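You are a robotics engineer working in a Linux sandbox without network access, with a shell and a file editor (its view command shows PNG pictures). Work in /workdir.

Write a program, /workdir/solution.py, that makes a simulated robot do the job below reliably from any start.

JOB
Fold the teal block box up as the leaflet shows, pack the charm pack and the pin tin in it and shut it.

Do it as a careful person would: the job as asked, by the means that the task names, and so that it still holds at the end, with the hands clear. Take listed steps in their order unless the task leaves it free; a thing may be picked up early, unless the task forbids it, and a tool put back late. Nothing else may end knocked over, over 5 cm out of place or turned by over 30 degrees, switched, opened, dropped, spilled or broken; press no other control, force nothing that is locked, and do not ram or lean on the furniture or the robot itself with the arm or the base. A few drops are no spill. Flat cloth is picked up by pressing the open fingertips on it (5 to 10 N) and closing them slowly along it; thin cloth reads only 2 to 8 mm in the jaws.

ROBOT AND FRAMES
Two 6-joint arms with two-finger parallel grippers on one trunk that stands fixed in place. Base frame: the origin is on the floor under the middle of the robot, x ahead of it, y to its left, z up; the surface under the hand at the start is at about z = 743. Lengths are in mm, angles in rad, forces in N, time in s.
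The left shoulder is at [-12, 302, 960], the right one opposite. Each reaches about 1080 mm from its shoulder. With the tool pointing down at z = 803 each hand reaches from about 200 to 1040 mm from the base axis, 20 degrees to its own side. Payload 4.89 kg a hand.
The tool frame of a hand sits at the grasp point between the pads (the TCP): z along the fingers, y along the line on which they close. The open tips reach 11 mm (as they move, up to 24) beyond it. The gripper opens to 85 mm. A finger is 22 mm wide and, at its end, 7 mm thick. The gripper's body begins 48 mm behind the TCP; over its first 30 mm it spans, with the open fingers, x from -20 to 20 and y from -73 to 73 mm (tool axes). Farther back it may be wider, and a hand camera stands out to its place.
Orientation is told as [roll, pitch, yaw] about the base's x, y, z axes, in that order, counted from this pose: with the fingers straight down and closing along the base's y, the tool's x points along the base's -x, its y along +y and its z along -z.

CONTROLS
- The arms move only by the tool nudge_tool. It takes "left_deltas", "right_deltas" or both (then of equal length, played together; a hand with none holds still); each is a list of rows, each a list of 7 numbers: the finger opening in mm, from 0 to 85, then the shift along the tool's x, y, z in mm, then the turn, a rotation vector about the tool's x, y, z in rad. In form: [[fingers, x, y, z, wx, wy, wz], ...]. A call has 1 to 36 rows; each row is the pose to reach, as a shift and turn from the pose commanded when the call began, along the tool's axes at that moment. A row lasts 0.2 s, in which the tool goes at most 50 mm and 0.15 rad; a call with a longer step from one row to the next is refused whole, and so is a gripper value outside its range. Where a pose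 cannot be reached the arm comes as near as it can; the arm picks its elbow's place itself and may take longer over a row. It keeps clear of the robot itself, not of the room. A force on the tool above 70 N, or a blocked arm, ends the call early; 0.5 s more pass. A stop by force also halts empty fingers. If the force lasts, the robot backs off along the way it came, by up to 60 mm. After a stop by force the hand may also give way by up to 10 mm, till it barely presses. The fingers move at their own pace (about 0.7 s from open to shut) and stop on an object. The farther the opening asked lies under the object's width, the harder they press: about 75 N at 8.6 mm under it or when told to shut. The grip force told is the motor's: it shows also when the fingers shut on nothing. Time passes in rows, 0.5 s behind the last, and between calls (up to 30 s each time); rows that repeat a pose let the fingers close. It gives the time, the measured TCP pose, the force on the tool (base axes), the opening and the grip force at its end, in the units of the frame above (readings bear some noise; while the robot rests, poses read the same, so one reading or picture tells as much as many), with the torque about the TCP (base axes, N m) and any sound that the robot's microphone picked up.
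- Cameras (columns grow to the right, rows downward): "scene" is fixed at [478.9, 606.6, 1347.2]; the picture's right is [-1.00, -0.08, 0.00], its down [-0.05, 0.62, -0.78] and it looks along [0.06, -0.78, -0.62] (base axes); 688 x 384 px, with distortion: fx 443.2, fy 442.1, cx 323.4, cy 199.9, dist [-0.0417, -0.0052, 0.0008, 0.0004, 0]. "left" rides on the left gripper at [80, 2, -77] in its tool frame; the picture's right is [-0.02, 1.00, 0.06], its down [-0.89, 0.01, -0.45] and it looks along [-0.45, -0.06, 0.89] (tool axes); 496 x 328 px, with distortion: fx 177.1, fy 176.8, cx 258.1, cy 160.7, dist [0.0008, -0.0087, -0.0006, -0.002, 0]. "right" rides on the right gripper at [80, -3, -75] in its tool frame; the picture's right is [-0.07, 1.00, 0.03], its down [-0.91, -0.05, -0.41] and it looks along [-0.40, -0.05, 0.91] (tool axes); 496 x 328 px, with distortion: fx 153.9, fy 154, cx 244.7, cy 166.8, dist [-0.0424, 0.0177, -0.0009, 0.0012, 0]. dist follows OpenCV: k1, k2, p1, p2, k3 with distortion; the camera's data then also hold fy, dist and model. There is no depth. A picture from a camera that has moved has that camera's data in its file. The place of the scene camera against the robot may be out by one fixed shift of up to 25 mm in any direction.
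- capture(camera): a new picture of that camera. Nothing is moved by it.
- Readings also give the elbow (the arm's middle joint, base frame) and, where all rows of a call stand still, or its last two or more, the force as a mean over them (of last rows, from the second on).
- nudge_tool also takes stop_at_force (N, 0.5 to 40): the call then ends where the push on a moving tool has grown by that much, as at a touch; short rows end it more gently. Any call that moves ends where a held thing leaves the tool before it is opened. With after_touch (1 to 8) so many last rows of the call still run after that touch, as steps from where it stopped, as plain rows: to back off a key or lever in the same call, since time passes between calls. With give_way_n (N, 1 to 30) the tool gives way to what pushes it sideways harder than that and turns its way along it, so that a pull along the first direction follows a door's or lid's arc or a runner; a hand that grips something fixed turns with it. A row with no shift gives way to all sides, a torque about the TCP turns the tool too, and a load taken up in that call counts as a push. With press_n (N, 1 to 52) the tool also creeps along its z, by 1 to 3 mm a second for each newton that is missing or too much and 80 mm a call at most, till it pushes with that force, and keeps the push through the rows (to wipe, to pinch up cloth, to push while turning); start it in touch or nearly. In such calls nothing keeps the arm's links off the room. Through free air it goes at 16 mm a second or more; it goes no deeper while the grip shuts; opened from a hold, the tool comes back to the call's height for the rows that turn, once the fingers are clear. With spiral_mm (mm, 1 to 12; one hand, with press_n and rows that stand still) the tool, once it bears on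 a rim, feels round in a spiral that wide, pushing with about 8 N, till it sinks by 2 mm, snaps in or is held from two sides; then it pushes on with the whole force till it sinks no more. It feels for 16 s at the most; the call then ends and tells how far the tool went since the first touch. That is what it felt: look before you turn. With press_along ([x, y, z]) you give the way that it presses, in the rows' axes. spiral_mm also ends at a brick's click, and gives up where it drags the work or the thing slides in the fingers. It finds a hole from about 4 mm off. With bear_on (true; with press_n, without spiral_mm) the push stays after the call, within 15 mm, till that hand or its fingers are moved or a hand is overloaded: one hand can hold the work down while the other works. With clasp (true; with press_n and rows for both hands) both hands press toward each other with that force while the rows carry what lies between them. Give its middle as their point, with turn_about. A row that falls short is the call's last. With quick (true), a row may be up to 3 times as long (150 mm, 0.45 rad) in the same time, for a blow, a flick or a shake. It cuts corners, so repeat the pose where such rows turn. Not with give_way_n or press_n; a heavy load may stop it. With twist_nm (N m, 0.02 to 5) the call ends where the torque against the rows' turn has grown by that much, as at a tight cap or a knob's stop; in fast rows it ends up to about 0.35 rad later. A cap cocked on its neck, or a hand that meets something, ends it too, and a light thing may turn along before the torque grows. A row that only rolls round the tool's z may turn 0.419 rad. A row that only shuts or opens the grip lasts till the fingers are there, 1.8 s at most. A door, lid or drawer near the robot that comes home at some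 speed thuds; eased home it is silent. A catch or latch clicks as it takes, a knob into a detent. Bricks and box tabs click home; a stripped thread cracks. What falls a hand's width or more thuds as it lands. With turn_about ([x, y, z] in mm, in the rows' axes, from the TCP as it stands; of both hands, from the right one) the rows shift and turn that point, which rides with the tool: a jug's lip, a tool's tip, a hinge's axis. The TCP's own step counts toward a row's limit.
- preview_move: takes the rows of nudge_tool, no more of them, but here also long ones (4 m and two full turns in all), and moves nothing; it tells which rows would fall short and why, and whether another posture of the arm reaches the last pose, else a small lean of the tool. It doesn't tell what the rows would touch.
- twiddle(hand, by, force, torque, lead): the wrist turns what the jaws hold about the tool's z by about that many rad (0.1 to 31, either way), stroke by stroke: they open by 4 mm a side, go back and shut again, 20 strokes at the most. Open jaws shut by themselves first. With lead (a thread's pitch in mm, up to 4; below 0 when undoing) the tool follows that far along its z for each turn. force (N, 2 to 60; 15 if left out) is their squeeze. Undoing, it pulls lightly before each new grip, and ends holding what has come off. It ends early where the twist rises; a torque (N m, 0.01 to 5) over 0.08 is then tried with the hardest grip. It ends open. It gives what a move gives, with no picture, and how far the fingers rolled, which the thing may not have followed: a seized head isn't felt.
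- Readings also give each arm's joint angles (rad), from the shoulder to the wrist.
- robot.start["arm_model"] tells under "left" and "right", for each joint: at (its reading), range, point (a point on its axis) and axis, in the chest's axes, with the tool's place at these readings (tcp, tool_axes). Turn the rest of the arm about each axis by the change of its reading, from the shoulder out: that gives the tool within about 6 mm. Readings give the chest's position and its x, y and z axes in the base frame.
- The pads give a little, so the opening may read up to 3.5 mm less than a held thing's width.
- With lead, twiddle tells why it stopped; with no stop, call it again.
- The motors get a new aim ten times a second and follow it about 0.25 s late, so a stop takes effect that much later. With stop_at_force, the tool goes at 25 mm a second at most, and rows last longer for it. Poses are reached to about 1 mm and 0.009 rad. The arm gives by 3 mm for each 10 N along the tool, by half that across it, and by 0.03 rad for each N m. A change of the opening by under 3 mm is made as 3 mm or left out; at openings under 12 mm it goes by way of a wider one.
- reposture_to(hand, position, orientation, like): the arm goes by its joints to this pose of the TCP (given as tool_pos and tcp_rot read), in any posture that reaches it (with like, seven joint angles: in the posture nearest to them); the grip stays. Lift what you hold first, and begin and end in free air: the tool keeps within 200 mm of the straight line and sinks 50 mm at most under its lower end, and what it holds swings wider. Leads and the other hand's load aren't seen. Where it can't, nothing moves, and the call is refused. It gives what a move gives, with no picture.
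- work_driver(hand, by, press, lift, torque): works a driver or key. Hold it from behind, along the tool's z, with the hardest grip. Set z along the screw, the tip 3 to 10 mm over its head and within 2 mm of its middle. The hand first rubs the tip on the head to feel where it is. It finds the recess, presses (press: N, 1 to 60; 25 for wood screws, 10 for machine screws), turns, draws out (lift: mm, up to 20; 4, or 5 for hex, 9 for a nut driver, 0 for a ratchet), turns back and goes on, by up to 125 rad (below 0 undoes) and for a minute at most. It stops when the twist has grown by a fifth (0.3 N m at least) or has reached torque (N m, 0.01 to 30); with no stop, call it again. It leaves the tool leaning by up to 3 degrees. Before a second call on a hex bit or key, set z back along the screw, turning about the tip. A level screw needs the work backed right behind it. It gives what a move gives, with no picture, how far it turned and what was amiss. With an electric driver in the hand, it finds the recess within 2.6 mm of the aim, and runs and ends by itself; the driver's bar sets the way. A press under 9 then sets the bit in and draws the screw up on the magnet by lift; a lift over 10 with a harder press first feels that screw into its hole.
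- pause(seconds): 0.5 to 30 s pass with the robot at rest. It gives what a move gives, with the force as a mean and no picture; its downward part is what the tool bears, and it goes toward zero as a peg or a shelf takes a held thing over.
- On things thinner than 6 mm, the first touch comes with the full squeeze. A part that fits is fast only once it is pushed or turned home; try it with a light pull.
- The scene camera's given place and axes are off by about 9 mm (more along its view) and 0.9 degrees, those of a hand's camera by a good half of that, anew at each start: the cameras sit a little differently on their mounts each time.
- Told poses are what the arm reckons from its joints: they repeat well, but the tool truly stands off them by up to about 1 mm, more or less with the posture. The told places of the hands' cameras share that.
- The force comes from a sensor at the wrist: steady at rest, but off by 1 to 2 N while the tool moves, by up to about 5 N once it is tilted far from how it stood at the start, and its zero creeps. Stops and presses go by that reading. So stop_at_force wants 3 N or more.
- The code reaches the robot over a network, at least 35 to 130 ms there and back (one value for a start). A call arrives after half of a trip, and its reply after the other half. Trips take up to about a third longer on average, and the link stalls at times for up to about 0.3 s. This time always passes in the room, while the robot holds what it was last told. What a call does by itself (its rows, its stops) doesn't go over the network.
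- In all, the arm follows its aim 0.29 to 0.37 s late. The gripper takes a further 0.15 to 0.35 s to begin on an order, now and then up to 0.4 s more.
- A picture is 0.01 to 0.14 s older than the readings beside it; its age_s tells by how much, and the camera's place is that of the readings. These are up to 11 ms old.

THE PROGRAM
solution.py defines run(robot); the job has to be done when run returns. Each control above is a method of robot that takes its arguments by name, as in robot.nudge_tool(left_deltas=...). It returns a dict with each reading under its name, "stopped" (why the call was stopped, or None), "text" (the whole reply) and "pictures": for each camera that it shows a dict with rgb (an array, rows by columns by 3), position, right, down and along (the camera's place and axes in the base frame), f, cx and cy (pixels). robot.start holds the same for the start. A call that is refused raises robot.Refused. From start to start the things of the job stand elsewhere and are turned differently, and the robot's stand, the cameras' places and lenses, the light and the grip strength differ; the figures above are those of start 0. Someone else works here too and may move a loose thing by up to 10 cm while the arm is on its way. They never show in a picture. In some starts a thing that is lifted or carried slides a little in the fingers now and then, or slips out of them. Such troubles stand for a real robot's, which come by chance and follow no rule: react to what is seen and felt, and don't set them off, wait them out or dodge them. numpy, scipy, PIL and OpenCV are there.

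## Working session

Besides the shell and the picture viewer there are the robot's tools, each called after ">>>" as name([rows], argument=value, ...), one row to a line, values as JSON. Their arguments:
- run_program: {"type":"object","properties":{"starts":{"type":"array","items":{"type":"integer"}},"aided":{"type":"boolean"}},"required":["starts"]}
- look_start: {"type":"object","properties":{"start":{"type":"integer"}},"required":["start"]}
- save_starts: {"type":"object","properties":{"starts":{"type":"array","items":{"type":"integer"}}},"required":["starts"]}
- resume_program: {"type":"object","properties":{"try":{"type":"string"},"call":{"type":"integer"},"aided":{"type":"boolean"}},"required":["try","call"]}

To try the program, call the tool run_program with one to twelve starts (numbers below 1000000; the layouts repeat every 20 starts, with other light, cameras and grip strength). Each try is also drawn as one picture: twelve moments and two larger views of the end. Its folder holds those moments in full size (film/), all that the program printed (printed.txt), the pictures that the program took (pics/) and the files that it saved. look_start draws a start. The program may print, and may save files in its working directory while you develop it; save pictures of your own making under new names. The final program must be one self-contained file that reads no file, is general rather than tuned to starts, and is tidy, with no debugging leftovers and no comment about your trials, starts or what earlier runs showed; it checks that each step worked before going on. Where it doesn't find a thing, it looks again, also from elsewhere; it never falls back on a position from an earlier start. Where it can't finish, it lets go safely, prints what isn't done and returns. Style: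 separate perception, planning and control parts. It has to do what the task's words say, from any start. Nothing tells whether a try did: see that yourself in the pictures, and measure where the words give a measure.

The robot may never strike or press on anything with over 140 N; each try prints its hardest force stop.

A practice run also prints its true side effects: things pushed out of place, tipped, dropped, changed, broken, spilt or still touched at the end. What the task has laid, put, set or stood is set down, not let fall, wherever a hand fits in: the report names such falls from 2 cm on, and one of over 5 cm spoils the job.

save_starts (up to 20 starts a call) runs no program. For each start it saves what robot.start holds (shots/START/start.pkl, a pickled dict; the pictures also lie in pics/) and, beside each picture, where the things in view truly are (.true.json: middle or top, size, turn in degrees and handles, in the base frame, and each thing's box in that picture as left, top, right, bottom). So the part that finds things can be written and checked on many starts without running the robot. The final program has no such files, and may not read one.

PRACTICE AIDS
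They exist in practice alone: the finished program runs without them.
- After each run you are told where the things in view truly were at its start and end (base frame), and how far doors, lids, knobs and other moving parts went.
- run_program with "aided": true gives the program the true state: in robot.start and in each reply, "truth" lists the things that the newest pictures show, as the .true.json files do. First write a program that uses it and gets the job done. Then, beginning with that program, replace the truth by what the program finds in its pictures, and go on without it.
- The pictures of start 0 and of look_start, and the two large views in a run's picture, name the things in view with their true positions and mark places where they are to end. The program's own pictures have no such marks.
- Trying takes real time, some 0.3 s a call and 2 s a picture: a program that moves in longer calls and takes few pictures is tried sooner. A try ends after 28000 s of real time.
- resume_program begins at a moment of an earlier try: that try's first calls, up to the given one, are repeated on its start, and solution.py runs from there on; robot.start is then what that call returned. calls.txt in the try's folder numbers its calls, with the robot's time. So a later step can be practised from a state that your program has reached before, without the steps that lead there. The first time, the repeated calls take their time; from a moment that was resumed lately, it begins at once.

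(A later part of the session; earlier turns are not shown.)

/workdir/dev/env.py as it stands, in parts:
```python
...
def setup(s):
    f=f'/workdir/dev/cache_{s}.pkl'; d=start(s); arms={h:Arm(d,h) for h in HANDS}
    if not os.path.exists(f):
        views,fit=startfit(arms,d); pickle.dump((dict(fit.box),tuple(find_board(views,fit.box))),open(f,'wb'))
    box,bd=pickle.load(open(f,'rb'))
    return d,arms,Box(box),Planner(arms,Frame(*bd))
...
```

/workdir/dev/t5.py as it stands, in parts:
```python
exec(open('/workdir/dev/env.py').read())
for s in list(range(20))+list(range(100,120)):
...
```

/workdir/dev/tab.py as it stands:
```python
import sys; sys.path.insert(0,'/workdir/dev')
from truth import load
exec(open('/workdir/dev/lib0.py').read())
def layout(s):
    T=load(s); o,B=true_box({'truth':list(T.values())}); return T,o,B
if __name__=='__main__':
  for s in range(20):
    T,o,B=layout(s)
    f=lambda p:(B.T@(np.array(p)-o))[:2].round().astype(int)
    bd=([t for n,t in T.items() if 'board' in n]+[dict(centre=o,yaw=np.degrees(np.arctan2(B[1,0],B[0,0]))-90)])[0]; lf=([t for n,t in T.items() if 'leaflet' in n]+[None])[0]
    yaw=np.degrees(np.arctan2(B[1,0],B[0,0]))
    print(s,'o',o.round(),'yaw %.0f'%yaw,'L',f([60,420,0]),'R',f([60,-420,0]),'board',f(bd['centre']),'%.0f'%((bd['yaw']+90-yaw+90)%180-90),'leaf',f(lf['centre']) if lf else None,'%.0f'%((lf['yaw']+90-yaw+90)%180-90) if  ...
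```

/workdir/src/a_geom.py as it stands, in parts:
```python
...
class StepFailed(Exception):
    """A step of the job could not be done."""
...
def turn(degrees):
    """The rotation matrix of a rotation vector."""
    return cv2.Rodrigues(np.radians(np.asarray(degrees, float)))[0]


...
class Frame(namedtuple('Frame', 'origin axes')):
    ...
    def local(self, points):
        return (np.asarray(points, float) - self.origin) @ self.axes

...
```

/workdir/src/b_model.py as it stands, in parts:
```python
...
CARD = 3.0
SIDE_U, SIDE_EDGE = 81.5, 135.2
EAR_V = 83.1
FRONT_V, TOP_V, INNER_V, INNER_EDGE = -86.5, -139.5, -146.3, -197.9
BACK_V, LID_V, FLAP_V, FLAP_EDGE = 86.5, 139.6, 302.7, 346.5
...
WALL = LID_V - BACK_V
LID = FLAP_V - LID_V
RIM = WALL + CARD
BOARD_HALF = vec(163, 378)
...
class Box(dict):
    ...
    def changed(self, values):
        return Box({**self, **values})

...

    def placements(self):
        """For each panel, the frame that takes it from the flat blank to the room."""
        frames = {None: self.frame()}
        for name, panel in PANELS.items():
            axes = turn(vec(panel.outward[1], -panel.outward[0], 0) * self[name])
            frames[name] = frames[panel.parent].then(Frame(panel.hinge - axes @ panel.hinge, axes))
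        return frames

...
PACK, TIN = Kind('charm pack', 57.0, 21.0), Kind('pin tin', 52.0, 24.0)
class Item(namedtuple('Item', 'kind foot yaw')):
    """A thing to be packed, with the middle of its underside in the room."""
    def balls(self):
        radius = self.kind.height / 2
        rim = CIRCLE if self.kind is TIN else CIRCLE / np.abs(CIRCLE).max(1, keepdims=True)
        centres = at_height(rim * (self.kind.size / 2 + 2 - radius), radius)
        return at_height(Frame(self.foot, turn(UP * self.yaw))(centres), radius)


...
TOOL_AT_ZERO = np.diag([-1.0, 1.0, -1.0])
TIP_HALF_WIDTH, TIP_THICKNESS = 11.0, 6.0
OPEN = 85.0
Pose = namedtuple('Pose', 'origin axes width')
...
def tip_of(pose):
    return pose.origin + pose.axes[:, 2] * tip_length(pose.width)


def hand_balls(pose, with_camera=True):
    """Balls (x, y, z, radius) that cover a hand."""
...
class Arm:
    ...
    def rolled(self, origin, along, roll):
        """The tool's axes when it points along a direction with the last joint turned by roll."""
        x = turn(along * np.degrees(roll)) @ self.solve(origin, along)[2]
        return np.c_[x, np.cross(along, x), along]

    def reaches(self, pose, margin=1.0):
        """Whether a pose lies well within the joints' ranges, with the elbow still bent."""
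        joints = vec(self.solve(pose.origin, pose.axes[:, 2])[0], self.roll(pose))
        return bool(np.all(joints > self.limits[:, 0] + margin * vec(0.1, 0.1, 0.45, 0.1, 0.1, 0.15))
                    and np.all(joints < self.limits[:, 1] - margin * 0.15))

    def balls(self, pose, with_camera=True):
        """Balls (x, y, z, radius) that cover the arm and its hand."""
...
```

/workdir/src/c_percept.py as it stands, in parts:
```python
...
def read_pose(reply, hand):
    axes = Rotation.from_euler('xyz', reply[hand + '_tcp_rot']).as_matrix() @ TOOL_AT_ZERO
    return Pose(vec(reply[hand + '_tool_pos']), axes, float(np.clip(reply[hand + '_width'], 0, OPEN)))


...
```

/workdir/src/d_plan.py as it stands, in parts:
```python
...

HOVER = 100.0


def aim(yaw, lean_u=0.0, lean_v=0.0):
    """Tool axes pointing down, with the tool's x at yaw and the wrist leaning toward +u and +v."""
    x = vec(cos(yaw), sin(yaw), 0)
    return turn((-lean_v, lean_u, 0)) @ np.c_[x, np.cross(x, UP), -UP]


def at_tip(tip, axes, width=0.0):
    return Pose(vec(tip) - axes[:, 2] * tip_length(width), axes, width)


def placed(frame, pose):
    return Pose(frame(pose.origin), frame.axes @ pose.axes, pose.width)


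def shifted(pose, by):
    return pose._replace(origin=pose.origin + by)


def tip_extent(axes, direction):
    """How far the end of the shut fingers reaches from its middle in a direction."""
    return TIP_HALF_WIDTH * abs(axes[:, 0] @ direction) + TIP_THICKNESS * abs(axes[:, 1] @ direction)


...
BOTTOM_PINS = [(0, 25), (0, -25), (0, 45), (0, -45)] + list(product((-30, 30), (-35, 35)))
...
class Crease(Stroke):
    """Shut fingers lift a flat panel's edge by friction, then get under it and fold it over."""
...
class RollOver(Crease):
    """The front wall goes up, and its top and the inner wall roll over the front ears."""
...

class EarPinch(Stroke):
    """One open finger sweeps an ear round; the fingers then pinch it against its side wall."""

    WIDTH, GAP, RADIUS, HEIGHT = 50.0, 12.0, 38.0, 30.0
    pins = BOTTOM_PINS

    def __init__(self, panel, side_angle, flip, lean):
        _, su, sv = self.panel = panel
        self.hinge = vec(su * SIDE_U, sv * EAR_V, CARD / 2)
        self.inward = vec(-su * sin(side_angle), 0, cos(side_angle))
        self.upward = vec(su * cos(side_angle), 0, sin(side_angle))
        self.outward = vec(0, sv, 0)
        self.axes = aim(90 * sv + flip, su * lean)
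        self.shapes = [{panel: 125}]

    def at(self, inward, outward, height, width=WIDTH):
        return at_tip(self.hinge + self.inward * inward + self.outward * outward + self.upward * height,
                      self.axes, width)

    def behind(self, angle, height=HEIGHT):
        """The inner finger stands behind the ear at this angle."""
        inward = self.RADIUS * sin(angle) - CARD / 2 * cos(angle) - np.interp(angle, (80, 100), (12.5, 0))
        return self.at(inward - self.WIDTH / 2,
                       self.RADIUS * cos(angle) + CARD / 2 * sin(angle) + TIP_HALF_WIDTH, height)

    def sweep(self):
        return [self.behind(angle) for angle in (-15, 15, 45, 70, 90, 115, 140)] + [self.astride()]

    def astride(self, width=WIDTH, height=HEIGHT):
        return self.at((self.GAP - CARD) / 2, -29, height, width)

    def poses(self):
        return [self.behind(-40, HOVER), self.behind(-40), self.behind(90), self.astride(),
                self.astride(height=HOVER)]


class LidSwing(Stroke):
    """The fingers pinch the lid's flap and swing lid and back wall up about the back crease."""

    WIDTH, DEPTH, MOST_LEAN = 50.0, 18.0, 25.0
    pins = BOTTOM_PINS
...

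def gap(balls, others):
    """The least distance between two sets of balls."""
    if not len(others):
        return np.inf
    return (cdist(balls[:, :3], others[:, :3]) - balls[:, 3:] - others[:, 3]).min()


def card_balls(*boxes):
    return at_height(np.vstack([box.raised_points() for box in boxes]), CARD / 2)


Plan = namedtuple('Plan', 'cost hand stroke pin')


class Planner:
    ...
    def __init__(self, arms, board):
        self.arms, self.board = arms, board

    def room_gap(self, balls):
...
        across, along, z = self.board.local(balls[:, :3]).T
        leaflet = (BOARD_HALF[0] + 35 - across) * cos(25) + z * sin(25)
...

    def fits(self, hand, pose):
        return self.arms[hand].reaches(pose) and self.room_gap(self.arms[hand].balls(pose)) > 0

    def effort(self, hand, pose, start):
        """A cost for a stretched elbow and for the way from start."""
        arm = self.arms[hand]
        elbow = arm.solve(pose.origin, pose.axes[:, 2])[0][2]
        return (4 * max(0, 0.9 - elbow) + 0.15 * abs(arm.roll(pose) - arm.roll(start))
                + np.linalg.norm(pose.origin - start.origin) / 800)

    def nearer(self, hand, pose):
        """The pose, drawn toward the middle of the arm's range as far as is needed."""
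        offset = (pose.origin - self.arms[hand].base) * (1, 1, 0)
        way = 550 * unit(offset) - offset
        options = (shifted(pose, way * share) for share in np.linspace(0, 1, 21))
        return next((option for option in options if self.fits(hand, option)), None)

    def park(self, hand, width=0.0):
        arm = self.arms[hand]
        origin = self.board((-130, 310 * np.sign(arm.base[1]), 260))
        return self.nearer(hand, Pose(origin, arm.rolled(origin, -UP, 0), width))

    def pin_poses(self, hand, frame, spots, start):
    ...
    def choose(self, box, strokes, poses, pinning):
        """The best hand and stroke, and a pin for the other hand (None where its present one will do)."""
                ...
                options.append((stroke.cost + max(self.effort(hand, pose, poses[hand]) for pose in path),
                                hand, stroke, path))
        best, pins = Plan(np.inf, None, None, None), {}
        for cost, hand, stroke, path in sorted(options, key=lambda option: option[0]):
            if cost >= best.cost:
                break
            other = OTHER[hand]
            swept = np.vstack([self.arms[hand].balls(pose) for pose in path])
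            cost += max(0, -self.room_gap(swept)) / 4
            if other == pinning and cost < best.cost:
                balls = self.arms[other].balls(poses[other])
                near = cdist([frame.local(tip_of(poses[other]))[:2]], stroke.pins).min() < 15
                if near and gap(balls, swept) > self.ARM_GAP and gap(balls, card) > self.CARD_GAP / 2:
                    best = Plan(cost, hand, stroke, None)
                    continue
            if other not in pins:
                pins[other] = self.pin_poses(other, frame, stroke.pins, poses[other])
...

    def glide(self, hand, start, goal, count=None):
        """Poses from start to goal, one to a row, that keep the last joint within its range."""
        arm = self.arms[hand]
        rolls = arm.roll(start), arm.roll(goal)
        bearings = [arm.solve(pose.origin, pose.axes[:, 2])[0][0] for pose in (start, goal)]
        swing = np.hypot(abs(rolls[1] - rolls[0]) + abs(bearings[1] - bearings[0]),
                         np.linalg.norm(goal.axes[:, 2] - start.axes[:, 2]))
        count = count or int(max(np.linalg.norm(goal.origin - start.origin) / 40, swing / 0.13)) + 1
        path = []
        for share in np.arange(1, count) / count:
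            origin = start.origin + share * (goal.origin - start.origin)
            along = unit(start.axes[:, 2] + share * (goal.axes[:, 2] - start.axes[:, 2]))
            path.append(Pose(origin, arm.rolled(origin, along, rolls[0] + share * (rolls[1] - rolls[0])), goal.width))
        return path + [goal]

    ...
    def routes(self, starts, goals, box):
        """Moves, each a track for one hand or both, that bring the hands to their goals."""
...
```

```bash
cd /workdir && python3 - <<'E'
p='src/d_plan.py'; s=open(p).read()
s=s.replace("return turn((-lean_v, lean_u, 0)) @ np.c_[x, np.cross(x, UP), -UP]","return turn((-lean_v, 0, 0)) @ turn((0, lean_u, 0)) @ np.c_[x, np.cross(x, UP), -UP]")
a=s.index('class EarPinch'); b=s.index('def gap(')
s=s[:a]+'''class EarPinch(Stroke):
    """One open finger sweeps an ear round; the fingers then pinch it against its side wall."""

    WIDTH, GAP, RADIUS, HEIGHT, LENGTH = 50.0, 12.0, 38.0, 30.0, 60.0
    pins = BOTTOM_PINS

    def __init__(self, panel, box, flip, first_lean, last_lean):
        _, self.su, self.sv = panel
        self.flip, self.leans = flip, (first_lean, last_lean)
        self.side_angle, self.first_angle = box['side', self.su], min(box[panel], 0)
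        self.hinge = vec(self.su * SIDE_U, self.sv * EAR_V, CARD / 2)
        self.inward = vec(-self.su * sin(self.side_angle), 0, cos(self.side_angle))
        self.upward = vec(self.su * cos(self.side_angle), 0, sin(self.side_angle))
        self.shapes = [{panel: 125}]

    def at(self, inward, outward, height, lean, width=WIDTH):
        return at_tip(self.hinge + self.inward * inward + vec(0, self.sv * outward, 0) + self.upward * height,
                      aim(90 * self.sv + self.flip, self.su * lean), width)

    def beside(self, height):
        inward = self.LENGTH * sin(self.first_angle) - 25 * cos(self.side_angle + self.leans[0]) - 10
        return self.at(inward - FINGER_THICKNESS - self.WIDTH / 2, self.RADIUS + 5, height, self.leans[0])

    def behind(self, angle):
        """The inner finger stands behind the ear at this angle."""
        inward = self.RADIUS * sin(angle) - CARD / 2 * cos(angle) - np.interp(angle, (80, 100), (FINGER_THICKNESS, 0))
        outward = self.RADIUS * cos(angle) + CARD / 2 * sin(angle) + TIP_HALF_WIDTH
        return self.at(inward - self.WIDTH / 2, outward, self.HEIGHT, np.interp(angle, (15, 115), self.leans))

    def astride(self, height=HEIGHT):
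        return self.at((self.GAP - CARD) / 2, -29, height, self.leans[1])

    def sweep(self):
        return ([self.beside(65), self.beside(self.HEIGHT)]
                + [self.behind(angle) for angle in (15, 45, 70, 90, 115, 140)] + [self.astride()])

    def leave(self):
        return [self.astride(65), shifted(self.astride(65), UP * (HOVER - 65))]

    def poses(self):
        return ([shifted(self.beside(65), UP * (HOVER - 65)), self.beside(self.HEIGHT), self.behind(90),
                 self.astride()] + self.leave()[1:])


class LidSwing(Stroke):
    """The fingers pinch the lid's flap and swing lid and back wall up about the back crease."""

    WIDTH, DEPTH, MOST_LEAN, ANGLE = 56.0, 18.0, 25.0, 98.0
    pins = BOTTOM_PINS
    shapes = [{'back': 90, 'lid': 12}]

    def __init__(self, across, flip, tilt, first_lean):
        self.across, self.flip, self.tilt, self.first_lean = across, flip, tilt, first_lean

    def at(self, angle, width=0.0, off=0.0):
        lean = max(self.first_lean - angle, -self.MOST_LEAN)
        radius = FLAP_V - BACK_V - 0.7
        crease = vec(self.across, BACK_V + radius * cos(angle), CARD / 2 + radius * sin(angle))
        return at_tip(crease + (self.DEPTH + off) * vec(0, sin(lean), cos(lean)), aim(self.flip, self.tilt, lean), width)

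    def swing(self):
        return [self.at(angle) for angle in np.linspace(0, self.ANGLE, 13)]

    def hover(self):
        return shifted(self.at(0, self.WIDTH, 40), UP * 50)

    def poses(self):
        return [self.hover(), self.at(0, self.WIDTH, 40)] + self.swing()[::4]


class Pusher:
    """Shut fingers that push along v with their smooth, narrow side."""

    def __init__(self, across, tilt):
        self.across, self.tilt = across, tilt
        self.cost = abs(across) / 25 + (tilt / 20) ** 2

    def edge_at(self, point, lean):
        """The leading edge of the fingers' end is at a point (v, z), and the wrist leans back."""
        axes = aim(90 * np.sign(lean), self.tilt, lean)
        corner = TIP_THICKNESS * abs(sin(self.tilt)) * vec(0, sin(lean), cos(lean))
        return at_tip(vec(self.across, point) + axes[:, 0] * TIP_HALF_WIDTH + corner, axes)


def heading(angle):
    return vec(cos(angle), sin(angle))


def lid_point(back, lid, distance):
    """The point (v, z) of the lid's middle plane at this distance from its crease."""
    return vec(BACK_V, CARD / 2) + WALL * heading(back) + distance * heading(back + lid)


class LidPush(Pusher):
    """From behind: brings the lid over, backs up the box while the flap is tucked in, presses the lid home."""

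    LEAN, REACH, AJAR = 25.0, 135.0, 69.0
    ARC = ((8, 0), (15, 0), (25, 2), (35, 5), (45, 10), (60, 18), (75, 27), (88, 40), (90, 50))

    def on_lid(self, back, lid):
        """The lid's front corner rides on the fingers' side, till its face meets their end."""
        if back + lid < 90 - self.LEAN:
            below = min(LID - self.REACH, 2.5 * back)
            return self.edge_at(lid_point(back, lid, LID + CARD / 2) - below * heading(90 - self.LEAN), self.LEAN)
        return self.edge_at(lid_point(back, lid, self.REACH) + CARD / 2 * heading(back + lid - 90), self.LEAN)

    def behind_flap(self, z):
        return self.edge_at((FLAP_V + 22 + min(z, 45) * 0.5, z), self.LEAN)

    def behind_wall(self, off, z=45.0):
        return self.edge_at((BACK_V + CARD / 2 + off, z), 10)

    def on_top(self, z):
        return self.edge_at((-33, z), 20)

    def poses(self):
        return [self.behind_flap(HOVER + 40), self.behind_flap(6), self.on_lid(60, 18), self.on_lid(90, 50),
                self.on_lid(90, self.AJAR), self.behind_wall(35), self.on_top(110), self.on_top(RIM)]


class FlapTuck(Pusher):
    """From the front: keeps the box from sliding, then bends the flap in behind the front wall."""

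    LEAN, RADIUS = -30.0, 32.0
    ROLL = ((70, 80), (71, 95), (72, 108), (75, 108))

    def before_wall(self, off, z=46.0):
        return self.edge_at((FRONT_V - CARD / 2 - off, z), self.LEAN)

    def on_flap(self, lid, flap):
        angle = 90 + lid + flap
        return self.edge_at(lid_point(90, lid, LID) + self.RADIUS * heading(angle) + CARD / 2 * heading(angle - 90),
                            self.LEAN)

    def poses(self):
        return [self.before_wall(12, HOVER), self.before_wall(2), self.before_wall(2), self.before_wall(42, 110),
                self.on_flap(69, 64), self.on_flap(75, 108), self.on_flap(75, 108), self.before_wall(42, 70)]


def costing(stroke, cost):
    stroke.cost = cost
    return stroke


def crease_strokes(panel, length, angle, places):
    return [costing(Crease(panel, length, angle, along, flip, lean), 0.2 * rank + abs(lean) / 4)
            for (rank, along), flip, lean in product(enumerate(places), (0, 180), (0, -12, 12))]


def roll_strokes():
    return [costing(RollOver(along, flip, lean), abs(along) / 12 + abs(lean) / 4)
            for along, flip, lean in product((0, -12, 12, -45, 45), (0, 180), (0, -8, 8, -15, 15))]


def ear_strokes(panel, box):
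    wall = 90 - box['side', panel[1]]
    return [costing(EarPinch(panel, box, flip, *leans), rank)
            for flip, (rank, leans) in product((0, 180), enumerate([(wall, wall), (-12, wall), (-12, 0)]))]


def swing_strokes():
    return [costing(LidSwing(across, flip, tilt, lean), abs(across) / 25 + abs(tilt) / 20 + (40 - lean) / 10)
            for across, flip, tilt, lean in product((0, -35, 35), (0, 180), (0, -15, 15, -28, 28), (40, 28))]


'''+s[b:]
s=s.replace('''Plan = namedtuple('Plan', 'cost hand stroke pin')
''','''Plan = namedtuple('Plan', 'cost hand stroke pin')
Fetch = namedtuple('Fetch', 'cost hand grasp place')
''')
s=s.replace('''        self.arms, self.board = arms, board

    def room_gap(self, balls):
        """The distance to the leaflet, which leans back beyond the board, and to the wall at its right."""''','''        self.arms, self.board = arms, board
        self.items = {}

    def clutter(self, without=None):
        return np.vstack([np.empty((0, 4))] + [item.balls() for item in self.items.values() if item.kind != without])

    def room_gap(self, balls):
        """The distance to the bench, to the leaflet that leans back beyond the board, and to the wall at its right."""''')
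s=s.replace("return (np.minimum(leaflet, BOARD_HALF[1] + 245 + along) - balls[:, 3]).min()","return (np.array([z + 8, leaflet, BOARD_HALF[1] + 245 + along]) - balls[:, 3]).min()")
s=s.replace('''    def park(self, hand, width=0.0):
        arm = self.arms[hand]
        origin = self.board((-130, 310 * np.sign(arm.base[1]), 260))
        return self.nearer(hand, Pose(origin, arm.rolled(origin, -UP, 0), width))
''','''    def above(self, hand, origin, roll=0.0):
        """A pose at or near a point, with shut fingers that point down."""
        return self.nearer(hand, Pose(origin, self.arms[hand].rolled(origin, -UP, roll), 0.0))

    def park(self, hand):
        return self.above(hand, self.board((-130, 310 * np.sign(self.arms[hand].base[1]), 260)))

    def lookouts(self, point, roll):
        """Poses to either side of a point, from which the hands' cameras see it."""
        return {hand: self.above(hand, point + self.board.axes @ (-20, 165 * np.sign(arm.base[1]), 180), roll)
                for hand, arm in self.arms.items()}
''')
s=s.replace("cost += max(0, -self.room_gap(swept)) / 4","cost += max(0, -self.room_gap(swept), -gap(swept, self.clutter())) / 4")
s=s.replace('''    def glide(self, hand''','''    def choose_pushers(self, box):
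        """The hand that works from behind the box, its LidPush, and the other hand's FlapTuck."""
        frame, options = box.frame(), []

        def possible(hand, kind, across):
            for tilt in (0, -15, 15, -28, 28, -40, 40):
                pusher = kind(across, tilt)
                path = [placed(frame, pose) for pose in pusher.poses()]
                if all(self.arms[hand].reaches(pose, margin=1.5) for pose in path):
                    yield pusher.cost + max(self.effort(hand, pose, pose) for pose in path), pusher, path

        for hand, across in product(HANDS, (0, -20, 20, -40, 40)):
            options += [(back[0] + front[0], hand, back, front) for back, front in
                        product(possible(hand, LidPush, across), possible(OTHER[hand], FlapTuck, across))]
        for _, hand, (_, back, back_path), (_, front, front_path) in sorted(options, key=lambda option: option[0]):
            pairs = [(self.arms[hand].balls(a), self.arms[OTHER[hand]].balls(b)) for a, b in zip(back_path, front_path)]
            if all(min(gap(a, b) - self.ARM_GAP / 2, self.room_gap(a), self.room_gap(b)) > 0 for a, b in pairs):
                return hand, back, front
        raise StepFailed('the hands cannot reach both ends of the box')

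    def holding(self, foot, yaw, lean, width):
        """The pose that holds an item by its sides, with the wrist leaning away from the camera."""
        axes = turn(UP * yaw) @ aim(0, -lean)
        return at_tip(foot + UP * (5 + tip_extent(axes, UP)) + 6 * axes[:, 2] * (1, 1, 0), axes, width)

    def free_spots(self, box, kind):
        """Places (u, v) in the box that leave room for the other item, or that it has left."""
        spots = np.array([distance * heading(angle) for distance in (39, 33, 27) for angle in range(0, 360, 90)])
        for item in self.items.values():
            if item.kind != kind and box.holds(item.foot):
                room = np.minimum(np.abs(spots - box.frame().local(item.foot)[:2]).max(1), 64)
                return spots[room > room.max() - 1]
        return spots[:4]

    def place_for(self, box, kind, hand, lean, start):
        """The best pose to set an item down in the box, and its cost."""
        frame, arm = box.frame(), self.arms[hand]
        obstacles = np.vstack([card_balls(box), self.clutter(kind)])
        options = [(np.inf, None)]
        for spot, yaw in product(self.free_spots(box, kind), range(0, 360, 90 if kind is PACK else 30)):
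            pose = self.holding(frame(vec(spot, CARD)), box['yaw'] + yaw, lean, kind.size)
            over = shifted(pose, UP * CARRY)
            if arm.reaches(pose) and self.fits(hand, over):
                room = gap(hand_balls(pose._replace(width=kind.size + 12)), obstacles)
                options.append((self.effort(hand, over, start) + max(0, 8 - room) / 2 + np.inf * (room < -4 or 0)
                                if room < -4 else self.effort(hand, over, start) + max(0, 8 - room) / 2, pose))
        return min(options, key=lambda option: option[0])

    def choose_fetch(self, box, item, poses):
        """The best hand and poses to take an item and set it down in the box."""
        obstacles = np.vstack([card_balls(box), self.clutter(item.kind)])
        yaws = item.yaw + np.arange(0, 360, 90 if item.kind is PACK else 10)
        best = Fetch(np.inf, None, None, None)
        for lean, hand in product((0, 12, 22, 32, 42), HANDS):
            grasps = [(np.inf, None)]
            for yaw in yaws:
                pose = self.holding(item.foot, yaw, lean, item.kind.size)
                if self.fits(hand, pose) and self.arms[hand].reaches(shifted(pose, UP * CARRY)):
                    room = gap(hand_balls(pose._replace(width=OPEN)), obstacles)
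                    grasps.append((lean / 10 + self.effort(hand, pose, poses[hand]) + max(0, 5 - room) / 2, pose))
            cost, grasp = min(grasps, key=lambda option: option[0])
            if cost < best.cost:
                place_cost, place = self.place_for(box, item.kind, hand, lean, grasp)
                best = min(best, Fetch(cost + place_cost, hand, grasp, place), key=lambda fetch: fetch.cost)
        if best.hand is None:
            raise StepFailed('no hand can reach it')
        return best

    def glide(self, hand''')
s=s.replace('''                options.append((self.effort(hand, over, start) + max(0, 8 - room) / 2 + np.inf * (room < -4 or 0)
                                if room < -4 else self.effort(hand, over, start) + max(0, 8 - room) / 2, pose))
''','''                if room > -4:
                    options.append((self.effort(hand, over, start) + max(0, 8 - room) / 2, pose))
''')
s=s.replace("HOVER = 100.0\n","HOVER, CARRY = 100.0, 78.0\n")
open(p,'w').write(s)
p='src/b_model.py'; s=open(p).read()
s=s.replace("TIP_HALF_WIDTH, TIP_THICKNESS = 11.0, 6.0","TIP_HALF_WIDTH, TIP_THICKNESS, FINGER_THICKNESS = 11.0, 6.0, 12.5")
s=s.replace("vec(0.1, 0.1, 0.45, 0.1, 0.1, 0.15))","vec(0.1, 0.1, 0.32, 0.1, 0.1, 0.15))").replace("self.limits[:, 1] - margin * 0.15))","self.limits[:, 1] - margin * 0.15))")
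s=s.replace('''    def placements(self):''','''    def holds(self, point):
        return bool(np.abs(self.frame().local(point)[:2]).max() < SIDE_U)

    def placements(self):''')
open(p,'w').write(s)
E
cat > dev/t3.py <<'E'
exec(open('/workdir/dev/env.py').read())
for s in [int(a) for a in sys.argv[1:]] or range(20):
    d,arms,box,P=setup(s); T,o,B=layout(s)
    for k in (PACK,TIN): P.items[k]=Item(k,vec(T[k.name]['centre'][:2],box['z']),T[k.name]['yaw'] or 0)
    poses={h:read_pose(d,h) for h in HANDS}; pinning=None; out=[]; rows=0; tmax=0
    def travel(goals):
        mv=P.routes(poses,goals,box); poses.update(goals); return sum(len(list(m.values())[0]) for m in mv)
    try:
        for roll in (-1.5,1.5): out.append('%d'%travel(P.lookouts(box.frame()((0,70,0)),roll)))
    except StepFailed as e: out.append('FAIL(%s)'%str(e)[:8])
    ops=[(lambda su=su:crease_strokes(('side',su),53.7,170,(-42,42,-65,65)),{('side',su):80,('ear',su,1):-28,('ear',su,-1):-28}) for su in(-1,1)]
    ops+=[(lambda su=su,sv=sv:ear_strokes(('ear',su,sv),box),{('ear',su,sv):90}) for sv in(1,-1) for su in(-1,1)]
    ops+=[(roll_strokes,{'front':90,'top':88,'inner':92,('side',1):89,('side',-1):89})]
    ops+=[(lambda:crease_strokes('flap',44,70,(0,-35,35)),{'flap':35}),(swing_strokes,{})]
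    ops+=[(lambda su=su:crease_strokes(('wing',su),45,185,(255,215)),{('wing',su):92}) for su in(-1,1)]+[(lambda:crease_strokes('flap',44,100,(0,-35,35)),{'flap':55})]
    for strokes,after in ops:
        t0=time.time()
        try:
            pl=P.choose(box,strokes(),poses,pinning); fr=box.frame(); goals={pl.hand:placed(fr,pl.stroke.poses()[0])}
            if pl.pin is not None:
                if pinning: poses[pinning]=shifted(poses[pinning],UP*HOVER)
                goals[OTHER[pl.hand]]=shifted(placed(fr,pl.pin),UP*HOVER)
            n=travel(goals); rows+=n
            if pl.pin is not None: pinning=OTHER[pl.hand]; poses[pinning]=placed(fr,pl.pin)
            out.append('%s%s%.0f/%d'%(pl.hand[0].upper(),'*' if pl.pin is not None else '',pl.stroke.cost,n))
        except StepFailed as e: out.append('FAIL(%s)'%str(e)[:8])
        box=box.changed(after); tmax=max(tmax,time.time()-t0)
    poses={h:P.park(h) for h in HANDS}; t0=time.time()
    try:
        for k in sorted((PACK,TIN),key=lambda k:-P.choose_fetch(box,P.items[k],poses).cost):
            f=P.choose_fetch(box,P.items[k],poses); tp=tip_of(f.place); P.items[k]=Item(k,vec(tp[:2]-6*f.place.axes[:2,2],box['z']+3),box['yaw'])
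            out.append('| %s %s lean%.0f c%.1f %s'%(k.name[:3],f.hand[0],np.degrees(np.arccos(-f.grasp.axes[2,2])),f.cost,box.frame().local(tp)[:2].round()))
    except StepFailed as e: out.append('FAIL(%s)'%str(e)[:8])
    try:
        h,b,f=P.choose_pushers(box); out.append('| %s %d %d %d'%(h[0],b.across,b.tilt,f.tilt))
    except StepFailed as e: out.append('FAIL(%s)'%str(e)[:8])
    print(s,' '.join(out),'%.1fs %.1fs'%(tmax,time.time()-t0))
E
(python3 dev/t3.py 0 1 2 3 4 5 6 7 8 9 > /tmp/a.txt 2>&1 & python3 dev/t3.py 10 11 12 13 14 15 16 17 18 19 > /tmp/b.txt 2>&1; wait); cat /tmp/a.txt /tmp/b.txt
```

```text
0 14 24 R*0/24 R0/8 R*0/21 L*0/11 R*0/9 R1/9 R*0/13 L*0/11 L*0/14 L*0/14 L*0/21 L0/13 | cha r lean0 c1.0 [39. -0.] | pin r lean0 c0.8 [-39.   0.] | l 0 0 0 0.9s 0.9s
1 14 24 R*0/23 R0/8 R*0/21 L*0/10 R*0/7 R0/9 R*0/13 L*0/11 L*0/14 L*0/13 L*0/21 L0/13 | cha r lean0 c1.0 [39.  0.] | pin r lean0 c0.7 [-27.   0.] | l 0 0 0 0.9s 0.9s
2 15 24 R*0/22 R*0/15 L*0/5 L0/9 R*0/5 R1/9 R*0/13 L*0/11 L*0/13 L*0/13 L*0/21 L0/13 | pin r lean0 c0.9 [39. -0.] | cha r lean0 c0.9 [-39.   0.] | l 0 0 0 0.9s 0.9s
3 16 24 R*0/25 L*0/15 L*0/18 L0/9 R*0/8 L*0/8 R*0/18 L*0/10 L*0/18 L*0/13 L0/7 L0/13 | pin l lean32 c5.5 [  2. -42.] | cha l lean0 c1.3 [ 0. 27.] | l 0 0 -15 1.2s 0.7s
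4 14 24 R*0/23 L*1/4 L0/9 L0/9 R*0/5 R2/9 R*0/13 L*0/11 L*0/12 L*0/13 L0/7 L0/13 | cha r lean0 c0.9 [39.  0.] | pin r lean0 c0.8 [-27.   0.] | l 0 0 0 0.8s 0.9s
5 14 24 R*0/23 L*1/4 L0/9 L2/9 R*0/5 R2/9 R*0/13 L*0/11 L*1/12 L*0/15 L0/7 L0/13 | cha r lean0 c0.9 [-39.   0.] | pin r lean0 c0.7 [27.  0.] | l 0 0 0 0.9s 0.9s
6 15 24 R*0/26 L*0/15 R*0/15 L*0/8 R*0/5 L*1/6 R*0/21 L*0/11 L*1/12 L*0/12 L0/7 L0/13 | pin r lean32 c5.2 [42.  2.] | cha l lean22 c4.7 [-29.  -0.] | l 0 0 -15 0.9s 0.7s
7 16 24 R*0/8 L*0/12 R*0/14 L*0/7 R*0/5 L*1/7 R*5/12 L*0/12 L*1/24 R*0/22 L*0/29 L0/13 | pin r lean32 c5.4 [42.  0.] | cha r lean0 c1.8 [-39.  -0.] | l 0 15 -28 2.7s 0.7s
8 15 24 L*0/9 L0/8 L*1/26 R*0/13 L*1/5 L*0/15 L*0/13 R*0/11 R*1/14 R*0/16 R*0/20 R0/13 | cha r lean12 c3.1 [ 0. 38.] | pin r lean12 c2.6 [ -1. -34.] | r 0 0 0 0.8s 0.8s
9 15 24 R*0/24 R0/8 R*0/21 L*0/11 R*0/8 R*1/9 R*0/13 L*0/20 L*1/14 L*0/12 L*0/21 L0/13 | pin l lean0 c1.5 [  0. -39.] | cha r lean0 c1.1 [ 0. 27.] | l 0 28 0 1.0s 1.1s
10 16 24 R*0/25 L*0/15 R*0/15 L*0/8 R*0/5 L*1/6 R*2/22 L*0/10 L*0/8 R*0/18 L*0/8 L0/13 | pin r lean0 c2.1 [-39.  -0.] | cha l lean0 c1.8 [27.  0.] | l 0 0 -15 1.2s 0.8s
11 17 24 R*0/19 R*0/15 L*1/5 L1/9 R*0/5 R0/9 R*0/13 L*0/11 L*0/9 L*0/13 L*0/22 L0/13 | pin r lean0 c0.9 [  0. -39.] | cha r lean0 c1.0 [ 0. 27.] | l 0 0 0 0.9s 1.2s
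12 15 24 R*0/23 R0/8 R*0/24 L*0/11 R*1/9 R*1/9 R*0/13 L*0/20 L*1/15 L*0/12 L*0/21 L0/13 | pin r lean0 c0.9 [39.  0.] | cha r lean0 c0.8 [-39.  -0.] | l 0 15 0 0.9s 1.1s
13 15 24 R*0/25 L*0/15 R*0/15 L*0/8 R*0/5 FAIL(no hand ) R*0/13 L*0/11 L*0/12 L*0/14 L0/7 L0/13 | cha l lean42 c8.1 [ -0. -43.] | pin r lean42 c10.6 [ 2. 42.] | l 0 0 -15 0.8s 0.6s
14 15 24 R*0/22 R0/8 L*0/14 L0/9 R*1/5 R0/9 R*0/13 L*0/11 L*0/14 L*0/13 L*0/21 L0/13 | cha r lean0 c0.8 [39. -0.] | pin r lean0 c0.7 [-27.   0.] | l 0 0 0 0.9s 1.2s
15 17 24 R*0/19 R*0/15 L*1/5 L0/9 R*0/5 R0/9 R*0/13 L*0/10 L*0/9 L*0/13 L0/7 L0/13 | pin r lean0 c0.9 [  0. -39.] | cha r lean0 c1.0 [ 0. 27.] | l 0 0 0 1.0s 1.3s
16 15 24 R*0/28 L*0/15 R*0/14 L*0/7 R*0/5 L*1/7 R*5/12 L*0/11 L*1/10 R*0/17 L*0/29 L0/13 | pin r lean0 c1.8 [-39.   0.] | cha r lean12 c2.8 [28. -0.] | l 0 15 -28 1.3s 0.7s
17 15 24 R*0/23 L*1/4 L0/9 L1/9 R*0/5 R2/9 R*0/13 L*0/11 L*0/12 L*0/13 L0/7 L0/13 | pin r lean0 c1.1 [-39.   0.] | cha r lean0 c1.0 [27. -0.] | l 0 0 0 0.9s 0.9s
18 16 24 R*0/21 R0/8 L*0/14 L0/9 R*0/5 R1/9 R*0/13 L*0/11 L*0/14 R*0/17 L*0/7 L0/13 | cha r lean0 c1.0 [39. -0.] | pin r lean0 c0.9 [-27.   0.] | l 0 15 0 0.9s 1.1s
19 15 24 R*0/21 L*1/5 L0/9 L1/9 R*0/5 R2/9 R*0/13 L*0/10 L*0/11 L*0/13 L0/7 L0/13 | cha r lean0 c1.0 [-39.   0.] | pin r lean0 c1.1 [27.  0.] | l 0 0 0 0.8s 0.9s
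```

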